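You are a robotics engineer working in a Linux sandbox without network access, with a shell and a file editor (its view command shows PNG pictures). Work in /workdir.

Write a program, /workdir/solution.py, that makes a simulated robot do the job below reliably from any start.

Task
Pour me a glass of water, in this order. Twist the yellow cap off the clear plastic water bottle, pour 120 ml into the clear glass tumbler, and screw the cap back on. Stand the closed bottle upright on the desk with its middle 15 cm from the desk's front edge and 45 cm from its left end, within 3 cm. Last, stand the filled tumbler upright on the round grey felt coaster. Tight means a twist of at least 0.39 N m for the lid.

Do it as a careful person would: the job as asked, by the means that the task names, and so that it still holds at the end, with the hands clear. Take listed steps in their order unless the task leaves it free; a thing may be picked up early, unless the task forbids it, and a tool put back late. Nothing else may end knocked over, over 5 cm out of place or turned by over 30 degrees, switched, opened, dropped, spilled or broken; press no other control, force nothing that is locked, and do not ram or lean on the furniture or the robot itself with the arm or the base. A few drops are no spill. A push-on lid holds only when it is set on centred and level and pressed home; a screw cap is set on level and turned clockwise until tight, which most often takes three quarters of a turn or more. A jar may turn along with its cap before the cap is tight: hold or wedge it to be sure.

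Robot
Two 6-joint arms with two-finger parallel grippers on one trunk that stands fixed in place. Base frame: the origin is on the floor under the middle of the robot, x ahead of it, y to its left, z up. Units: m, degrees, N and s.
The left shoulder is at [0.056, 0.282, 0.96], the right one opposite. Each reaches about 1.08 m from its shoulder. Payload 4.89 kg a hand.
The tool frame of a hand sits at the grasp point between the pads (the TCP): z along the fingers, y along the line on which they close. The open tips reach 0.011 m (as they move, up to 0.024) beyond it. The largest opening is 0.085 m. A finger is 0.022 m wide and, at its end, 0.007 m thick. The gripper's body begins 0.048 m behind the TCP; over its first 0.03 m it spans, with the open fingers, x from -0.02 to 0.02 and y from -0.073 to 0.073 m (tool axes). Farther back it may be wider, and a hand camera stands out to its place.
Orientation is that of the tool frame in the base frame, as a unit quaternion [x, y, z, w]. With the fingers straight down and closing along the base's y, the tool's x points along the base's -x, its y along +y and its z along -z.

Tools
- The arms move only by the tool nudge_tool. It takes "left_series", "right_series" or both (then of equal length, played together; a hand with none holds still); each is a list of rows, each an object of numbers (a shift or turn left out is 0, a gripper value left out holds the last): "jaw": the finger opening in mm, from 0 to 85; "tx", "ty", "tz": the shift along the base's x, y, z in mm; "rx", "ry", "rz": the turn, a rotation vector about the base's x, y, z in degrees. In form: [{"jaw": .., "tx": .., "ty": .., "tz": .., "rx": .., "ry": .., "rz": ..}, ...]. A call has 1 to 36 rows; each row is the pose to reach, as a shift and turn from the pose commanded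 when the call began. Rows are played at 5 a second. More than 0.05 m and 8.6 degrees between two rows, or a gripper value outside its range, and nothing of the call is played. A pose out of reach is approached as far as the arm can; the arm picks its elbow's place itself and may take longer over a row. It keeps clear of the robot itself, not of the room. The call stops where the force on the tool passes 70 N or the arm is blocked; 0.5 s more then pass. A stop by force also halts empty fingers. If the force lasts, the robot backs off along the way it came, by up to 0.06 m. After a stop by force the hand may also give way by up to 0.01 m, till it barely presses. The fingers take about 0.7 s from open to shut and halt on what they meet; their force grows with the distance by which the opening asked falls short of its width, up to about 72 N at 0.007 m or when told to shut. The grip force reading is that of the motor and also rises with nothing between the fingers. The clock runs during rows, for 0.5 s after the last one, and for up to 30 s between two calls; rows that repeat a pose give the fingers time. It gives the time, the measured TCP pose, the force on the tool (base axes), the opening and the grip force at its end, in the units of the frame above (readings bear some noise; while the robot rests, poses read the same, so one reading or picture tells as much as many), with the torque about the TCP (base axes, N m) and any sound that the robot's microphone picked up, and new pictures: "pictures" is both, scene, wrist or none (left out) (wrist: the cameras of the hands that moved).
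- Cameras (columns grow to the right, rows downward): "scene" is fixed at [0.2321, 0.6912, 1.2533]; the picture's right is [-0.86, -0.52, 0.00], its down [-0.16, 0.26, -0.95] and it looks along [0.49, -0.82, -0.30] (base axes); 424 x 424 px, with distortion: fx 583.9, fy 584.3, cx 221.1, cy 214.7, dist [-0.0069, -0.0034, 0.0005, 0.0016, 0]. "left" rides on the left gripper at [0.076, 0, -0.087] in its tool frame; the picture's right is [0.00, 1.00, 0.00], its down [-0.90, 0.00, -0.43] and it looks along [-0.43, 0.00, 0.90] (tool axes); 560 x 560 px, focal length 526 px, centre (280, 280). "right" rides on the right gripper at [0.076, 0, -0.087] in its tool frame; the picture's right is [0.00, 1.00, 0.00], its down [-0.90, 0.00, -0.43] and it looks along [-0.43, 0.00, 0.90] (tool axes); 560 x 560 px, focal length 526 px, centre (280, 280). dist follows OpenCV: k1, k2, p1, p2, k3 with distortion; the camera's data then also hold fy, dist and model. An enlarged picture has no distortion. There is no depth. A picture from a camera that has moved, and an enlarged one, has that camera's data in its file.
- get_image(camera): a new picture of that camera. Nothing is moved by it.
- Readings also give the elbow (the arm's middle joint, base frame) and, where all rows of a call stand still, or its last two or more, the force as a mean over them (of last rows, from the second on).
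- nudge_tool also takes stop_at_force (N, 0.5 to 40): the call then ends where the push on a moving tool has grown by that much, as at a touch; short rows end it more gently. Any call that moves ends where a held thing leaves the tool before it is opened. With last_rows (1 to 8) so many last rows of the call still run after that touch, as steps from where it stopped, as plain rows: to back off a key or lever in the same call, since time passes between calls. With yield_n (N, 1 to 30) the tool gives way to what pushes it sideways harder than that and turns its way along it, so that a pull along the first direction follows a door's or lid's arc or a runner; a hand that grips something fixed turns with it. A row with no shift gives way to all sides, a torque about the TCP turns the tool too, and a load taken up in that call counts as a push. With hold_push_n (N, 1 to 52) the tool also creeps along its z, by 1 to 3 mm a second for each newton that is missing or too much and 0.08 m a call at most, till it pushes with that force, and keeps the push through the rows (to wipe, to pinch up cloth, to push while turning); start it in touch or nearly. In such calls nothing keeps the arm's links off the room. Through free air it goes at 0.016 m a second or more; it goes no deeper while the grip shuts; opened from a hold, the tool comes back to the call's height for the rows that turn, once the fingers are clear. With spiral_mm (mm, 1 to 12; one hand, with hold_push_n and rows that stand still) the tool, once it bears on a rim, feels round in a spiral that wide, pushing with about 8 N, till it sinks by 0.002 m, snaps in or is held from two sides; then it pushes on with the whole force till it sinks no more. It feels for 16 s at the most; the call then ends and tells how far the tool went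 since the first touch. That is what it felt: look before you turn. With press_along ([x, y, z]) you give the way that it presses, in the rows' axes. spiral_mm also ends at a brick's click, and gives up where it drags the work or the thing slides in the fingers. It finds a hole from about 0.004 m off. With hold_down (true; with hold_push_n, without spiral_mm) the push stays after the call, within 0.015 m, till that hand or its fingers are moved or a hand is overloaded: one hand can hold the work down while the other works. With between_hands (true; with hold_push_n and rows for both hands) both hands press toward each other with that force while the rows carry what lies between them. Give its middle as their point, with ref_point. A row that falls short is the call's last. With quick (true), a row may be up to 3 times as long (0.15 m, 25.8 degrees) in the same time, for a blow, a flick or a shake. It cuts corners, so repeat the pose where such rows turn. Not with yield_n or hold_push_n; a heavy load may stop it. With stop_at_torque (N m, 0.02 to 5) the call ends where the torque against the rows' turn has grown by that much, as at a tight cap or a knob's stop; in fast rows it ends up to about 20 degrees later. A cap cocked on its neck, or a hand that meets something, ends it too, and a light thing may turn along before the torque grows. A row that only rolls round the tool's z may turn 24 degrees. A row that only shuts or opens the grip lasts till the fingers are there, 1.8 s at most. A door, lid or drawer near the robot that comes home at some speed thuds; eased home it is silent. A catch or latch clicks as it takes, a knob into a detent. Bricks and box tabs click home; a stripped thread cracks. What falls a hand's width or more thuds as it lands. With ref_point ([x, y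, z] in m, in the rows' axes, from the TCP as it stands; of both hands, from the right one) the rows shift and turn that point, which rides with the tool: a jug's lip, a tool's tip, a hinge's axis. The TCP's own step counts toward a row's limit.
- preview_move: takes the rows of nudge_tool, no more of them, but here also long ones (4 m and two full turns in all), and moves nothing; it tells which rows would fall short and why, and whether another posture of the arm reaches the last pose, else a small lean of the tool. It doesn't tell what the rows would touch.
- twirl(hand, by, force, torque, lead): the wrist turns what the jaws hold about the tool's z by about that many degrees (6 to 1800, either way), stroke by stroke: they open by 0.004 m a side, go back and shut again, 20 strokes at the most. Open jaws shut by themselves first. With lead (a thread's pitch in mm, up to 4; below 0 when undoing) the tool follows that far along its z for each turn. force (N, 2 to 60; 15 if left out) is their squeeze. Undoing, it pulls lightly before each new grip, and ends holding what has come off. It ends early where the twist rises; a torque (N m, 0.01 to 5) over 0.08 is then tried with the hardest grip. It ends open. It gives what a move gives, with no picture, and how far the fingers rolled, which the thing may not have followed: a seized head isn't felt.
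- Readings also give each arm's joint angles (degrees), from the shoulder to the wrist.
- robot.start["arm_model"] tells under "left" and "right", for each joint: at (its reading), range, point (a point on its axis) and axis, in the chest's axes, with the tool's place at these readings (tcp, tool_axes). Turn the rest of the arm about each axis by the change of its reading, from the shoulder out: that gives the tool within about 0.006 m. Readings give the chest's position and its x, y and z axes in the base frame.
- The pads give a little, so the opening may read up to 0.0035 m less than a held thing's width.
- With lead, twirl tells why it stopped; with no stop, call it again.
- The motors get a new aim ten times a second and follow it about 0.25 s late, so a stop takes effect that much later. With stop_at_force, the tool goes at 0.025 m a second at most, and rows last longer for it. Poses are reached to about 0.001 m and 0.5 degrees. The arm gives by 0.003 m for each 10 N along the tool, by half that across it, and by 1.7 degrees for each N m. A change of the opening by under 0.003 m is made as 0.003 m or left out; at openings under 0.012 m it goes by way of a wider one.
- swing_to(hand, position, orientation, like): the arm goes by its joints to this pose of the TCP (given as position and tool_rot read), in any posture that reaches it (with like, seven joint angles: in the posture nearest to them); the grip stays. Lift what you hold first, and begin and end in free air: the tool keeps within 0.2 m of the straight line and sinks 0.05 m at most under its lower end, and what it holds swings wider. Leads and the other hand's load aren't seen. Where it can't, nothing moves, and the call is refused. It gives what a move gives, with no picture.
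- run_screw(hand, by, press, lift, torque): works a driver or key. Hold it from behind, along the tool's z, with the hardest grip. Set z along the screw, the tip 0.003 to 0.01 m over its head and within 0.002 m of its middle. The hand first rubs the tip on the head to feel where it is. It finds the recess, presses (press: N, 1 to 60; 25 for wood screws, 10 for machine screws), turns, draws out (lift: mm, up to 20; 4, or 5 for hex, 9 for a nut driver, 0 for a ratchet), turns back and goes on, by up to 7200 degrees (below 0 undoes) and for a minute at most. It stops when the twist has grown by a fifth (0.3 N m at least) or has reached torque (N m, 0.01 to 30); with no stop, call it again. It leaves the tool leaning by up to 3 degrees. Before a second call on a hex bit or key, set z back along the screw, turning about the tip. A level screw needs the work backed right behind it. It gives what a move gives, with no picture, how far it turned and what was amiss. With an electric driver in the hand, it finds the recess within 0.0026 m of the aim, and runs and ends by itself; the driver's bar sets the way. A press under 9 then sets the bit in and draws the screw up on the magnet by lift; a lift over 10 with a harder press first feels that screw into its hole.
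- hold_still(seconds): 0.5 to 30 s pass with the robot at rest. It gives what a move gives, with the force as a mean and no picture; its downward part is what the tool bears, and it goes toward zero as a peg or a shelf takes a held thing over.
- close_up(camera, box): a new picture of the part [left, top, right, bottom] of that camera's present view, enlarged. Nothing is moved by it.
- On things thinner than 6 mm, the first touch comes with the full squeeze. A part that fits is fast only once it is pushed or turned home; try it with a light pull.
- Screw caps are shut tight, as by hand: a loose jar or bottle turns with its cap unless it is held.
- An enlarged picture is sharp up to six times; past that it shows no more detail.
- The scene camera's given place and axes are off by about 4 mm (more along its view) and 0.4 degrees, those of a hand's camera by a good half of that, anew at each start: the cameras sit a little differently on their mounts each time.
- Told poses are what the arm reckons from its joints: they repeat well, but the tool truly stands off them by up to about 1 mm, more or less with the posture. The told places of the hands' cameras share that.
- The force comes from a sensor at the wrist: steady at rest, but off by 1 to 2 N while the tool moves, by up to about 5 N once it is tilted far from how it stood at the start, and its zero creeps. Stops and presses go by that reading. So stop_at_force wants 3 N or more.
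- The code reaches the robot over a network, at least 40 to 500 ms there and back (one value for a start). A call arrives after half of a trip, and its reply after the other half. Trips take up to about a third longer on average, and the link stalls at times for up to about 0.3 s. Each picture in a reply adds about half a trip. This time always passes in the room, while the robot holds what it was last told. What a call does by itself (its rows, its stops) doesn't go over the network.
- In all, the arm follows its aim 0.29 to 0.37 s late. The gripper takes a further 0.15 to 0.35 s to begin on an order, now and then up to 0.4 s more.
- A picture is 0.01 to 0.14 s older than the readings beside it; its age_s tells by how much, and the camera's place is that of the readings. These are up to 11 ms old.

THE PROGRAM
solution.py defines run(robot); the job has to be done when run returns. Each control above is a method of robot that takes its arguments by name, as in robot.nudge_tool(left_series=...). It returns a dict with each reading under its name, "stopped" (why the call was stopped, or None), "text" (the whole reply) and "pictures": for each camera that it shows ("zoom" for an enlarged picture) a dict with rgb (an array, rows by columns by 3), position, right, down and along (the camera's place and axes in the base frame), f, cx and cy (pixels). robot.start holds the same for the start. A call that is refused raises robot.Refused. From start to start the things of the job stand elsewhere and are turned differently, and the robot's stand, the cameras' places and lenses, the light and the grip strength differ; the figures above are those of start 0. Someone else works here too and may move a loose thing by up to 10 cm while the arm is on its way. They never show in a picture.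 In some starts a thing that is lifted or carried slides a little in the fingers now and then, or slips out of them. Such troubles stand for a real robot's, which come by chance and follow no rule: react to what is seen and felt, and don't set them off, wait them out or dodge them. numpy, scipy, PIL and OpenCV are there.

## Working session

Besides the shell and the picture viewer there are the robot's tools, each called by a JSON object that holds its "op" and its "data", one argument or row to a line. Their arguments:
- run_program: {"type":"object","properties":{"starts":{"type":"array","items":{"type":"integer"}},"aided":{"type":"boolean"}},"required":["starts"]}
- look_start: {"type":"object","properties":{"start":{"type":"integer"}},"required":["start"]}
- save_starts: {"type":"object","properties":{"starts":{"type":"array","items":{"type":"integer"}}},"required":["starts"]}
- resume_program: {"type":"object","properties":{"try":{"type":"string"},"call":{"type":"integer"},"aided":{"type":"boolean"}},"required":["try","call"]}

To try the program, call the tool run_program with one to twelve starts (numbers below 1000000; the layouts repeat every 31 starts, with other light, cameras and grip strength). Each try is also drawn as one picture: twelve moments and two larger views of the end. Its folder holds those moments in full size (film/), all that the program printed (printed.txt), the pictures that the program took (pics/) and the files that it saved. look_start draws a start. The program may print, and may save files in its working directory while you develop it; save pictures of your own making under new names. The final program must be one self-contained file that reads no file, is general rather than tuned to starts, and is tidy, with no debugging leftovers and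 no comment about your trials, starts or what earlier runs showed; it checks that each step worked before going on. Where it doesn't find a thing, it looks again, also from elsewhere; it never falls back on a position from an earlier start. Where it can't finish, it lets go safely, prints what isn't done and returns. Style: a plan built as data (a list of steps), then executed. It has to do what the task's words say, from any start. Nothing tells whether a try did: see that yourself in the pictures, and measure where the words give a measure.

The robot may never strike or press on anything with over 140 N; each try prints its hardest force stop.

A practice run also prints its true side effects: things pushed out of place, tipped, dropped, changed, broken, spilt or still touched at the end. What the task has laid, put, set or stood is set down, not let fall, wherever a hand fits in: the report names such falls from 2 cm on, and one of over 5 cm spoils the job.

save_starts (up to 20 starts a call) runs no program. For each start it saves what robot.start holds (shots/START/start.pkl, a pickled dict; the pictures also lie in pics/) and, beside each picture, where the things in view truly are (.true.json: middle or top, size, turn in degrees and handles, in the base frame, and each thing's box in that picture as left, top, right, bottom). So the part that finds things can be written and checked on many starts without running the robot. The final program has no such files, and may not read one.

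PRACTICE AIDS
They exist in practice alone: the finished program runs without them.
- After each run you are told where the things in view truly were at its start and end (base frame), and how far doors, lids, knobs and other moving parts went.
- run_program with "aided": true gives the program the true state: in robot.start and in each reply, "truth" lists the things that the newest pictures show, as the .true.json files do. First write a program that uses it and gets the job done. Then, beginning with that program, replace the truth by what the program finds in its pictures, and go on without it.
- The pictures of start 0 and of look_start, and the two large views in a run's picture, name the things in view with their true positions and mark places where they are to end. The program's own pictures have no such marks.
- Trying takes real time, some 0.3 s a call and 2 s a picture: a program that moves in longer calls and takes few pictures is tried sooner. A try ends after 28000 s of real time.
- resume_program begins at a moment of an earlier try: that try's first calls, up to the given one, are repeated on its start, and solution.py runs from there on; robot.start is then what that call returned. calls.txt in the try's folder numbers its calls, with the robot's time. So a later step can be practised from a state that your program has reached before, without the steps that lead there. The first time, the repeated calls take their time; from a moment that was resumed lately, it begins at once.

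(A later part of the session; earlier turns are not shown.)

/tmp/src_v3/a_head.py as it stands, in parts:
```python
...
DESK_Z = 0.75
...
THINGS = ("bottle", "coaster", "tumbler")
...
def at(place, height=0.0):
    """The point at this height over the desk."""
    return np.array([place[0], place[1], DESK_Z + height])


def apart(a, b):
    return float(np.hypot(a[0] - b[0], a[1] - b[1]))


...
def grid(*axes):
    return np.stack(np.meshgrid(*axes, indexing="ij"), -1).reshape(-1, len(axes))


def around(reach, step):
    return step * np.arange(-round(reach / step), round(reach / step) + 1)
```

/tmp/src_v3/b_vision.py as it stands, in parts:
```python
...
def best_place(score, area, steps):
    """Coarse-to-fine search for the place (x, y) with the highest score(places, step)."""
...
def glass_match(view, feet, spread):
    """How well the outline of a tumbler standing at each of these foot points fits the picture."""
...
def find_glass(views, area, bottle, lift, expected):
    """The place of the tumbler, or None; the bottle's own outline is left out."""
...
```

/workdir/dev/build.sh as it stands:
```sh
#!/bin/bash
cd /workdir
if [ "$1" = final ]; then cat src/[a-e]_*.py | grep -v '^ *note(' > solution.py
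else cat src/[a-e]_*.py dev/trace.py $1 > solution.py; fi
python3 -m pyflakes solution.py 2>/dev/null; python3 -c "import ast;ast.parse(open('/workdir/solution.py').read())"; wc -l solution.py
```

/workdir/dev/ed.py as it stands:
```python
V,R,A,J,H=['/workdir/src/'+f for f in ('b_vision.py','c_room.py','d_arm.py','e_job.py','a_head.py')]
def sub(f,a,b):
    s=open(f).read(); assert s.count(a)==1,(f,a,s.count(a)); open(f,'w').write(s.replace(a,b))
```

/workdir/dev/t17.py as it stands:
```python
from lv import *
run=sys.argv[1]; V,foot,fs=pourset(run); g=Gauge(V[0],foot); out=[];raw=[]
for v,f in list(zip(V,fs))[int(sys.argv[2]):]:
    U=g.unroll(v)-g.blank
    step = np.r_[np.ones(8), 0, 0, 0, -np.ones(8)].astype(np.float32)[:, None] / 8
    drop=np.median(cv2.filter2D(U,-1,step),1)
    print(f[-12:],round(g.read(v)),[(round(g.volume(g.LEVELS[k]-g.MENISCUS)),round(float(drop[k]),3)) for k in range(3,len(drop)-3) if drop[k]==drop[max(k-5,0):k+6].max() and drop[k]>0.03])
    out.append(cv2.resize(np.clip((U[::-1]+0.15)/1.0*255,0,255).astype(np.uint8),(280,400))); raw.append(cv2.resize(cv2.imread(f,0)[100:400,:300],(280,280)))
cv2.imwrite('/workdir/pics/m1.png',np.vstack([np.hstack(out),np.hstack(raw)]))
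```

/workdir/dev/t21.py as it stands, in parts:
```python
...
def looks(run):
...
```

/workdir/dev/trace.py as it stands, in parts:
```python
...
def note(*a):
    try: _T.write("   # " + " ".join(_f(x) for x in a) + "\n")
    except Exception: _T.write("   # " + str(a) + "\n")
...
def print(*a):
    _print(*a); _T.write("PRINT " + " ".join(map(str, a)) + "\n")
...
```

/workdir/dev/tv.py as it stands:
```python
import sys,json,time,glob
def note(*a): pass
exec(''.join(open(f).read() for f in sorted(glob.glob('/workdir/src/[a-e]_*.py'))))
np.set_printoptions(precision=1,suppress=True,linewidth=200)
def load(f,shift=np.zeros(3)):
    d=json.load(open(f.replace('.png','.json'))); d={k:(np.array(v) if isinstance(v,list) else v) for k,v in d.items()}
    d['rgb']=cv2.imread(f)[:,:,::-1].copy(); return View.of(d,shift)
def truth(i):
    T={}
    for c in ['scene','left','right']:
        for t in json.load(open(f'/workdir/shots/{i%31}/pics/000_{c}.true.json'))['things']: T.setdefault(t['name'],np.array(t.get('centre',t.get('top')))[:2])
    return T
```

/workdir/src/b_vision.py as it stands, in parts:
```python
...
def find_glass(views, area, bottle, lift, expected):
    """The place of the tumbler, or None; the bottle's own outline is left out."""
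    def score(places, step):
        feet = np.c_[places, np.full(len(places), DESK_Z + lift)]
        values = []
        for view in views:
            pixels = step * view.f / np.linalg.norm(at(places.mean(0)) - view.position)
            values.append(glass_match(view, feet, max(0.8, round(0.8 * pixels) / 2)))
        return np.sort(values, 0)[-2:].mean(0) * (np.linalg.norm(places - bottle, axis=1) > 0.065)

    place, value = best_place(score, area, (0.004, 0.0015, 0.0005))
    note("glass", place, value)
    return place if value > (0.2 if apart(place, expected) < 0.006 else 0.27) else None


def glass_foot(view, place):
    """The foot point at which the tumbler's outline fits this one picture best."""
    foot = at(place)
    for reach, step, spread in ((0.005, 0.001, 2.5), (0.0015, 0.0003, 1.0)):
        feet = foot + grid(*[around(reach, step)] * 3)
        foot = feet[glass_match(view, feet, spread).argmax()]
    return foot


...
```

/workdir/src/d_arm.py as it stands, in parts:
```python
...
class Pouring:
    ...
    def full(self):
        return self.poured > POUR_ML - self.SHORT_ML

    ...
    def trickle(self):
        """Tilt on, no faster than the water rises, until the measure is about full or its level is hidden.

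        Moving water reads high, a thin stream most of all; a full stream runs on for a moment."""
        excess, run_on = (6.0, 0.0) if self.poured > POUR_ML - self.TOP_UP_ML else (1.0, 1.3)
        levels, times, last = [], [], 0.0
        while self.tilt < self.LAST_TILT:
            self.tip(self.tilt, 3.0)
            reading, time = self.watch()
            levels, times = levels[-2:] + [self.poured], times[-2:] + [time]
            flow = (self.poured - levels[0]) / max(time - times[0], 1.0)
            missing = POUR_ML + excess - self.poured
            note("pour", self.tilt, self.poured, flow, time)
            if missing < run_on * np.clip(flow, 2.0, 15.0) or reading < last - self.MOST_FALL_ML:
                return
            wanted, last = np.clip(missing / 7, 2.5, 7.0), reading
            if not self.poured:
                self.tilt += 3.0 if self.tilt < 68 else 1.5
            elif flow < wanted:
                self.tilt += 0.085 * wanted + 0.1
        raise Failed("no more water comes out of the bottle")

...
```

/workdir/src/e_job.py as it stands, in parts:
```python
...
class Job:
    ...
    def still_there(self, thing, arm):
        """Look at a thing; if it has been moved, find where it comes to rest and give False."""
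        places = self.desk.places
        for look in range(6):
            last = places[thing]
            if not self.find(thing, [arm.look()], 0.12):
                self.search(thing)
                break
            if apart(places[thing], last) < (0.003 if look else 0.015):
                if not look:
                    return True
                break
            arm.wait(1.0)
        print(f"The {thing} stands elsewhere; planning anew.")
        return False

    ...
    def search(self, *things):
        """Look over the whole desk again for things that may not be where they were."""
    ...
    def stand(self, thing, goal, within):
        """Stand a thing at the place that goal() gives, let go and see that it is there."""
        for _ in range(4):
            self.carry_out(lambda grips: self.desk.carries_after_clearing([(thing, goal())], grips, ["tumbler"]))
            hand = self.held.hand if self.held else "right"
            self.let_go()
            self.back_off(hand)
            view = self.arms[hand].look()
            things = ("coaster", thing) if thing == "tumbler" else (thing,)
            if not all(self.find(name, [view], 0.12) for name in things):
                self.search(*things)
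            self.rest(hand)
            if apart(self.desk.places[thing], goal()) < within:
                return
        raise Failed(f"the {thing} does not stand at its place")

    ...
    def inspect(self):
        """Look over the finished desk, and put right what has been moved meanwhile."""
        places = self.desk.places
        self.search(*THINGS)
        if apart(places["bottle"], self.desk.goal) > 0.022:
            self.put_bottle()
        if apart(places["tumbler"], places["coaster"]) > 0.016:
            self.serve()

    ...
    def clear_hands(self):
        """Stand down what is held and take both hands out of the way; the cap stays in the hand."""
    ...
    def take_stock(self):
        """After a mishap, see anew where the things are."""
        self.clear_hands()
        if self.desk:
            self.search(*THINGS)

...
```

View /workdir/pics/m1.png

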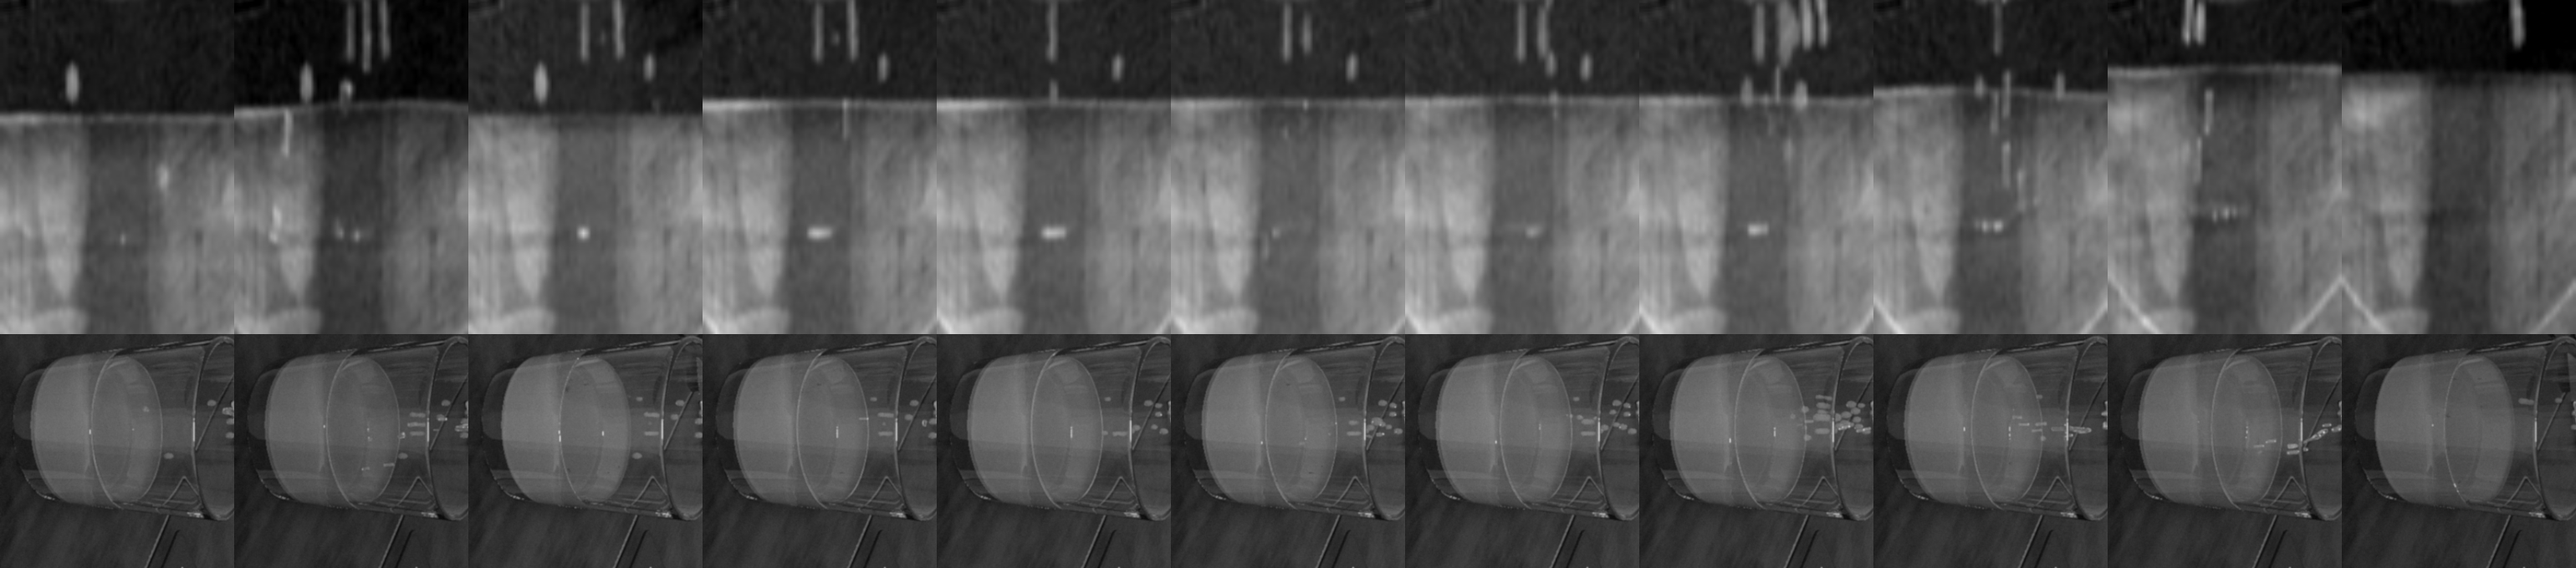

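```bash
cd /workdir/dev; python3 t17.py 017_start106 -10; cp ../pics/m1.png ../pics/m2.png; python3 t17.py 017_start110 -10; python3 -c "
import cv2,numpy as np
cv2.imwrite('/workdir/pics/m1.png',np.vstack([cv2.imread('/workdir/pics/m2.png'),cv2.imread('/workdir/pics/m1.png')]))"
```

```text
149_zoom.png 92 [(64, 0.031), (75, 0.035), (91, 1.117)]
151_zoom.png 95 [(75, 0.033), (95, 0.898)]
153_zoom.png 100 [(100, 0.884)]
155_zoom.png 107 [(106, 0.875)]
157_zoom.png 111 [(110, 0.832)]
159_zoom.png 111 [(110, 0.827)]
162_zoom.png 112 [(111, 0.783)]
164_zoom.png 117 [(116, 0.828)]
166_zoom.png 122 [(64, 0.03), (121, 0.92)]
169_zoom.png 124 [(51, 0.049), (76, 0.034), (115, 0.127), (123, 0.134)]
175_zoom.png 97 [(96, 0.372)]
177_zoom.png 96 [(95, 0.49)]
179_zoom.png 102 [(101, 0.391)]
181_zoom.png 105 [(28, 0.037), (75, 0.033), (104, 0.335)]
183_zoom.png 110 [(48, 0.033), (108, 0.453)]
185_zoom.png 113 [(50, 0.039), (80, 0.038), (113, 0.442)]
187_zoom.png 116 [(115, 0.426)]
189_zoom.png 116 [(77, 0.056), (114, 0.402)]
192_zoom.png 122 [(76, 0.058), (120, 0.395)]
195_zoom.png 122 [(51, 0.041), (122, 0.183)]
```

View /workdir/pics/m1.png

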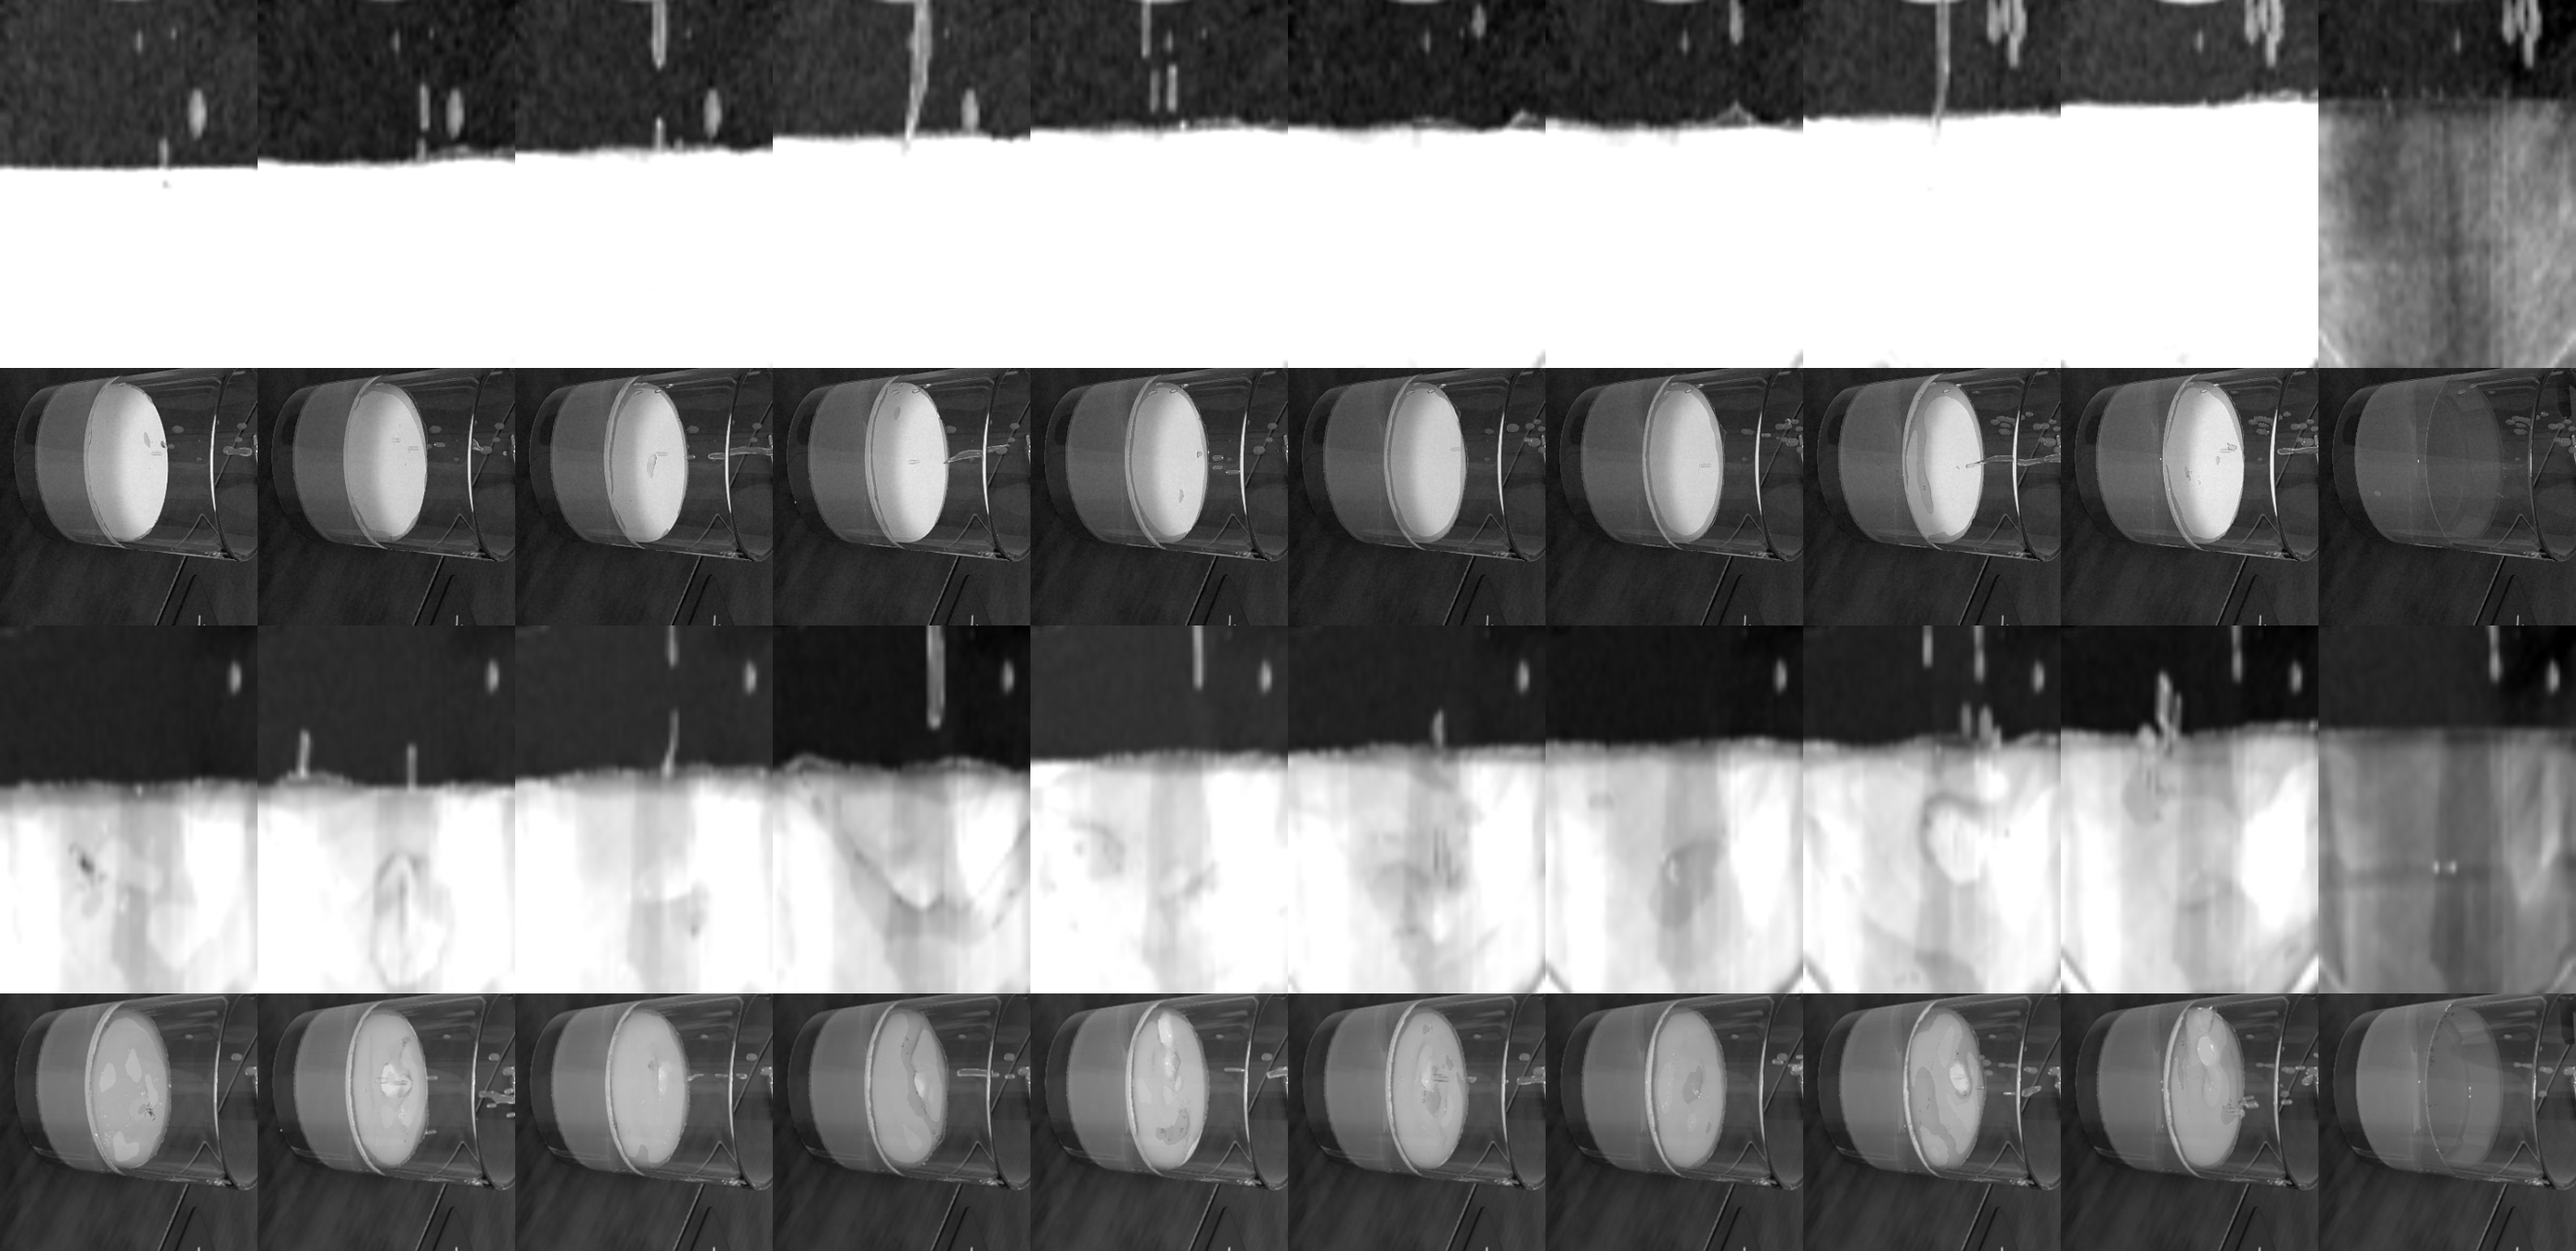

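```bash
cd /workdir; cp -r src /tmp/src_v4; cd dev; cat > e30.py <<'E'
from ed import *
sub(V,'''    """The place of the tumbler, or None; the bottle's own outline is left out."""
    def score(places, step):
        feet = np.c_[places, np.full(len(places), DESK_Z + lift)]
        values = []
        for view in views:
            pixels = step * view.f / np.linalg.norm(at(places.mean(0)) - view.position)
            values.append(glass_match(view, feet, max(0.8, round(0.8 * pixels) / 2)))
        return np.sort(values, 0)[-2:].mean(0) * (np.linalg.norm(places - bottle, axis=1) > 0.065)

    place, value = best_place(score, area, (0.004, 0.0015, 0.0005))
    note("glass", place, value)
    return place if value > (0.2 if apart(place, expected) < 0.006 else 0.27) else None
''','''    """The place of the tumbler, or None; the bottle's own outline is left out.

    In the last steps the height may give a little, for what is left of the cameras' errors."""
    def match(feet, step):
        values = []
        for view in views:
            pixels = step * view.f / np.linalg.norm(feet.mean(0) - view.position)
            values.append(glass_match(view, feet, max(0.8, round(0.8 * pixels) / 2)))
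        return np.sort(values, 0)[-2:].mean(0) * (np.linalg.norm(feet[:, :2] - bottle, axis=1) > 0.065)

    def score(places, step):
        return match(np.c_[places, np.full(len(places), DESK_Z + lift)], step)

    foot = at(best_place(score, area, (0.004, 0.0015))[0], lift)
    for reach, rise, step in ((0.009, 0.003, 0.001), (0.0015, 0.001, 0.0005)):
        feet = foot + grid(around(reach, step), around(reach, step), around(rise, step))
        values = match(feet, step)
        best = np.argmax(values - 30.0 * np.abs(feet[:, 2] - DESK_Z - lift))
        foot = feet[best]
    note("glass", foot, values[best])
    return foot[:2] if values[best] > (0.2 if apart(foot, expected) < 0.008 else 0.29) else None
''')
sub(J,'''                self.search(*things)
''','''                self.search(thing)
''')
sub(J,'''        self.search(*THINGS)
        if apart''','''        self.search(*VESSELS)
        if apart''')
sub(J,'''see anew where the things are."""
        self.clear_hands()
        if self.desk:
            self.search(*THINGS)''','''see anew where the vessels are."""
        self.clear_hands()
        if self.desk:
            self.search(*VESSELS)''')
sub(A,'''            elif flow < wanted:''','''            elif max(flow, np.diff(levels[-2:]).sum()) < wanted:''')
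E
python3 e30.py; cd ..; sed -i 's/\bSIZES\b/VESSELS/g' src/*.py dev/mock.py dev/m2.py; grep -n VESSELS src/*.py; grep -E "PRINT|# (load|cap slid|set down)|T tumbler" runs/014_start17/trace.txt | cut -c1-140 | tail -50
```

```text
src/a_head.py:35:VESSELS = {"bottle": (BOTTLE_R, CAP_TOP), "tumbler": (GLASS_TOP_R, GLASS_H)}
src/c_room.py:116:            radius, height = VESSELS[thing]
src/c_room.py:169:            other = next((name, places[name]) for name in VESSELS if name != thing)
src/c_room.py:236:            (self.carries_after_clearing(goals, grips, VESSELS) for goals in islice(self.layouts(), 12))))
src/e_job.py:390:                           and min(apart(spot, places[thing]) for thing in VESSELS) > 0.15)
src/e_job.py:445:        self.search(*VESSELS)
src/e_job.py:466:            self.search(*VESSELS)
      T tumbler [0.888, 0.164, 0.796] tilt 0 yaw 89.0 z [0.75, 0.842]
   # set down 0.0199
   # set down 0.0212
      T tumbler [0.837, -0.137, 0.796] tilt 0 yaw 75.0 z [0.75, 0.842]
   # set down 0.0005
   # cap slid 0.0038
PRINT The tumbler holds 121 ml.
   # set down 0.0004
   # cap slid 0.0156
   # set down 0.0005
   # set down 0.0006
      T tumbler [0.74, -0.208, 0.801] tilt 0 yaw 72.0 z [0.755, 0.847]
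PRINT Could not dump: the right arm did not get to its aim: stopped in row 8 (right hand): the held thing left the tool; the commanded pose 
      T tumbler [0.862, -0.15, 0.788] tilt 87 yaw 112.0 z [0.731, 0.844]
PRINT The tumbler stands elsewhere; planning anew.
PRINT Done.
```

```bash
cd /workdir; for d in runs/01[4-7]_start*; do echo -n "${d#runs/} "; awk '/# cap slid/{if($4>0.002)printf "cap%.0f ",$4*1000} /# set down/{if($4>0.004)printf "sd%.0f ",$4*1000} /# lip/{l=$0} /PRINT The (bottle|tumbler) has slid/{printf "SLID-%s ",$3} /PRINT Could/{printf "FAIL "} END{sub(/.*\(/,"(",l); if(l!="(0.0000 0.0000 0.0000)")printf "neck%s",l; print ""}' $d/trace.txt; done
```

```text
014_start12 
014_start13 
014_start17 sd20 sd21 cap4 cap16 FAIL 
014_start24 cap9 
015_start10 cap8 SLID-tumbler sd22 
015_start11 
015_start14 sd4 sd14 cap11 SLID-tumbler sd20 sd13 
015_start15 sd16 cap6 
015_start16 
015_start17 cap14 
015_start18 
015_start19 sd14 
015_start25 sd20 FAIL FAIL FAIL FAIL 
015_start27 sd16 cap8 
015_start30 
015_start9 
016_start14 SLID-tumbler sd21 
016_start20 sd11 sd19 SLID-tumbler sd33 
016_start21 SLID-bottle sd21 
016_start22 
016_start23 
016_start25 SLID-tumbler sd22 cap4 
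016_start26 
016_start28 
016_start29 
016_start33 sd16 cap2 neck(-0.0150 0.0000 -0.0032)
016_start39 cap16 
016_start41 sd14 
017_start100 
017_start101 SLID-bottle sd20 cap2 
017_start102 
017_start103 
017_start104 sd19 sd17 
017_start105 
017_start106 
017_start107 sd6 cap7 
017_start108 cap5 SLID-bottle sd21 neck(0.0073 0.0000 -0.0039)
017_start109 
017_start110 cap8 
017_start111 FAIL FAIL FAIL FAIL 
```

```bash
cd /workdir; grep -n -B12 -A6 "left the tool" runs/014_start17/trace.txt | cut -c1-330 | head -40; grep -h "cap slid" runs/01[4-7]*/trace.txt | awk '{print $4}' | sort -g | head -5; grep -l "left the tool" runs/*/trace.txt
```

```text
465-   # found tumbler (0.7395 -0.2080)
466-209 t=293.6 [1100] nudge  r n=6  p=[0.6444, -0.2382, 0.8997] j6=-13.2 w=0.0853 F=[1.3, 2.3, 0.4] M=[-0.27, 0.26, -0.15]
467-210 t=None [1101] get_i {'camera': 'right'}
468-   # glass (0.7395 -0.2085) 0.4624
469-   # found tumbler (0.7395 -0.2085)
470-211 t=295.3 [1105] nudge  r n=4  p=[0.6681, -0.2304, 0.8196] j6=-11.5 w=0.0853 F=[1.4, 2.8, 0.8] M=[-0.27, 0.3, -0.22]
471-212 t=None [1107] get_i {'camera': 'right'}
472-   # glass (0.7380 -0.2085) 0.5215
473-   # found tumbler (0.7380 -0.2085)
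474-213 t=296.6 [1109] nudge  r n=2  p=[0.6665, -0.2312, 0.8206] j6=-11.6 w=0.0853 F=[1.4, 2.9, 0.6] M=[-0.28, 0.28, -0.2]
475-214 t=300.5 [1115] nudge {'stop_at_force': 6.0} r n=16  p=[0.7376, -0.2085, 0.8208] j6=-10.3 w=0.0853 F=[1.4, 2.4, 1.0] M=[-0.25, 0.34, -0.19]
476-215 t=302.9 [1121] nudge  r n=2 69.7 p=[0.7374, -0.2086, 0.821] j6=-10.2 w=0.0767 F=[1.3, 2.5, 1.0] M=[-0.25, 0.32, -0.2]
477:216 t=304.9 [1134] nudge  r n=8  p=[0.7381, -0.2087, 1.0796] j6=-10.2 w=0.07 F=[1.9, 3.0, 0.9] M=[-0.32, 0.37, -0.2] STOP stopped in row 8 (right hand): the held thing left the tool; the commanded pose is now the measured one X ['heard: thud']
478:PRINT Could not dump: the right arm did not get to its aim: stopped in row 8 (right hand): the held thing left the tool; the commanded pose is now the measured one.
479-217 t=306.5 [1142] nudge  r n=2 85.0 p=[0.7376, -0.2085, 1.0796] j6=-10.2 w=0.0848 F=[1.4, 2.5, 0.4] M=[-0.25, 0.26, -0.17]
480-218 t=311.2 [1163] nudge  r n=20  p=[0.613, -0.2467, 1.0606] j6=-14.5 w=0.0848 F=[0.6, 0.0, 0.6] M=[-0.01, 0.14, 0.0]
481-219 t=313.1 [1177] nudge  r n=6  p=[0.5008, -0.3306, 1.15] j6=-5.9 w=0.0848 F=[0.3, 0.0, -0.3] M=[-0.01, 0.07, 0.02]
482-220 t=315.2 [1185] nudge  l n=7  p=[0.5199, 0.1199, 1.1496] j6=16.2 w=0.0853 F=[-1.9, -0.9, 0.9] M=[0.08, 0.0, 0.07]
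483-221 t=None [1193] get_i {'camera': 'left'}
484-      T tumbler [0.862, -0.15, 0.788] tilt 87 yaw 112.0 z [0.731, 0.844]
-0.0014
-0.0014
-0.0013
-0.0012
-0.0012
runs/014_start17/trace.txt
```

```bash
cd /workdir/dev; cat > e31.py <<'E'
from ed import *
sub(A,'''            wanted, last = np.clip(missing / 7, 2.5, 7.0), reading
''','''            wanted = np.clip(missing / 7, 2.5, 7.0)
''')
sub(A,'''            elif max(flow, np.diff(levels[-2:]).sum()) < wanted:
                self.tilt += 0.085 * wanted + 0.1
''','''            elif max(flow, reading - last) < wanted:
                self.tilt += 0.085 * wanted + 0.1
            last = reading
''')
E
python3 e31.py; cd ..; dev/build.sh; cd dev; cat > t24.py <<'E'
from t21 import *
import tv
def one(a):
    f,sh,t,b,p=a; v=load(f,sh); lift=round(t[2]-0.796,3)
    area=(t[0]-.119,t[0]+.12,t[1]-.119,t[1]+.12); t0=time.time()
    pl=find_glass([v],area,b,lift,t+[0.05,0,0])
    return f,(None if pl is None else apart(pl,t)*1000),time.time()-t0
if __name__=='__main__':
    A=[a for r in sorted(glob.glob('/workdir/runs/01[4-7]_start*')) for a in looks(r.split('/')[-1])]
    with Pool(2) as P: R=P.map(one,A)
    print([r for r in R if r[1] is None or r[1]>4.5]); print(np.median([r[2] for r in R]))
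E
python3 t24.py; python3 mock.py 0 1 2 3 2>&1 | tail -8
```

```text
1458 solution.py
[('/workdir/runs/014_start17/pics/267_right.png', None, 0.08740615844726562), ('/workdir/runs/015_start10/pics/027_right.png', None, 0.11784195899963379), ('/workdir/runs/015_start14/pics/203_right.png', 4.527692569068534, 0.11148881912231445), ('/workdir/runs/015_start14/pics/232_right.png', 4.609772228646268, 0.11058187484741211), ('/workdir/runs/015_start27/pics/026_right.png', None, 0.12806367874145508)]
0.11648344993591309
Done.
1 t 323 vol 122 turn 254.0019469548724 [0. 0.] [0.    0.001] {'left': None, 'right': None}
The tumbler holds 120 ml.
Done.
2 t 315 vol 120 turn 253.89612642983496 [-0. -0.] [-0.001  0.001] {'left': None, 'right': None}
The tumbler holds 120 ml.
Done.
3 t 299 vol 120 turn 253.9142094375971 [-0. -0.] [-0. -0.] {'left': None, 'right': None}
```

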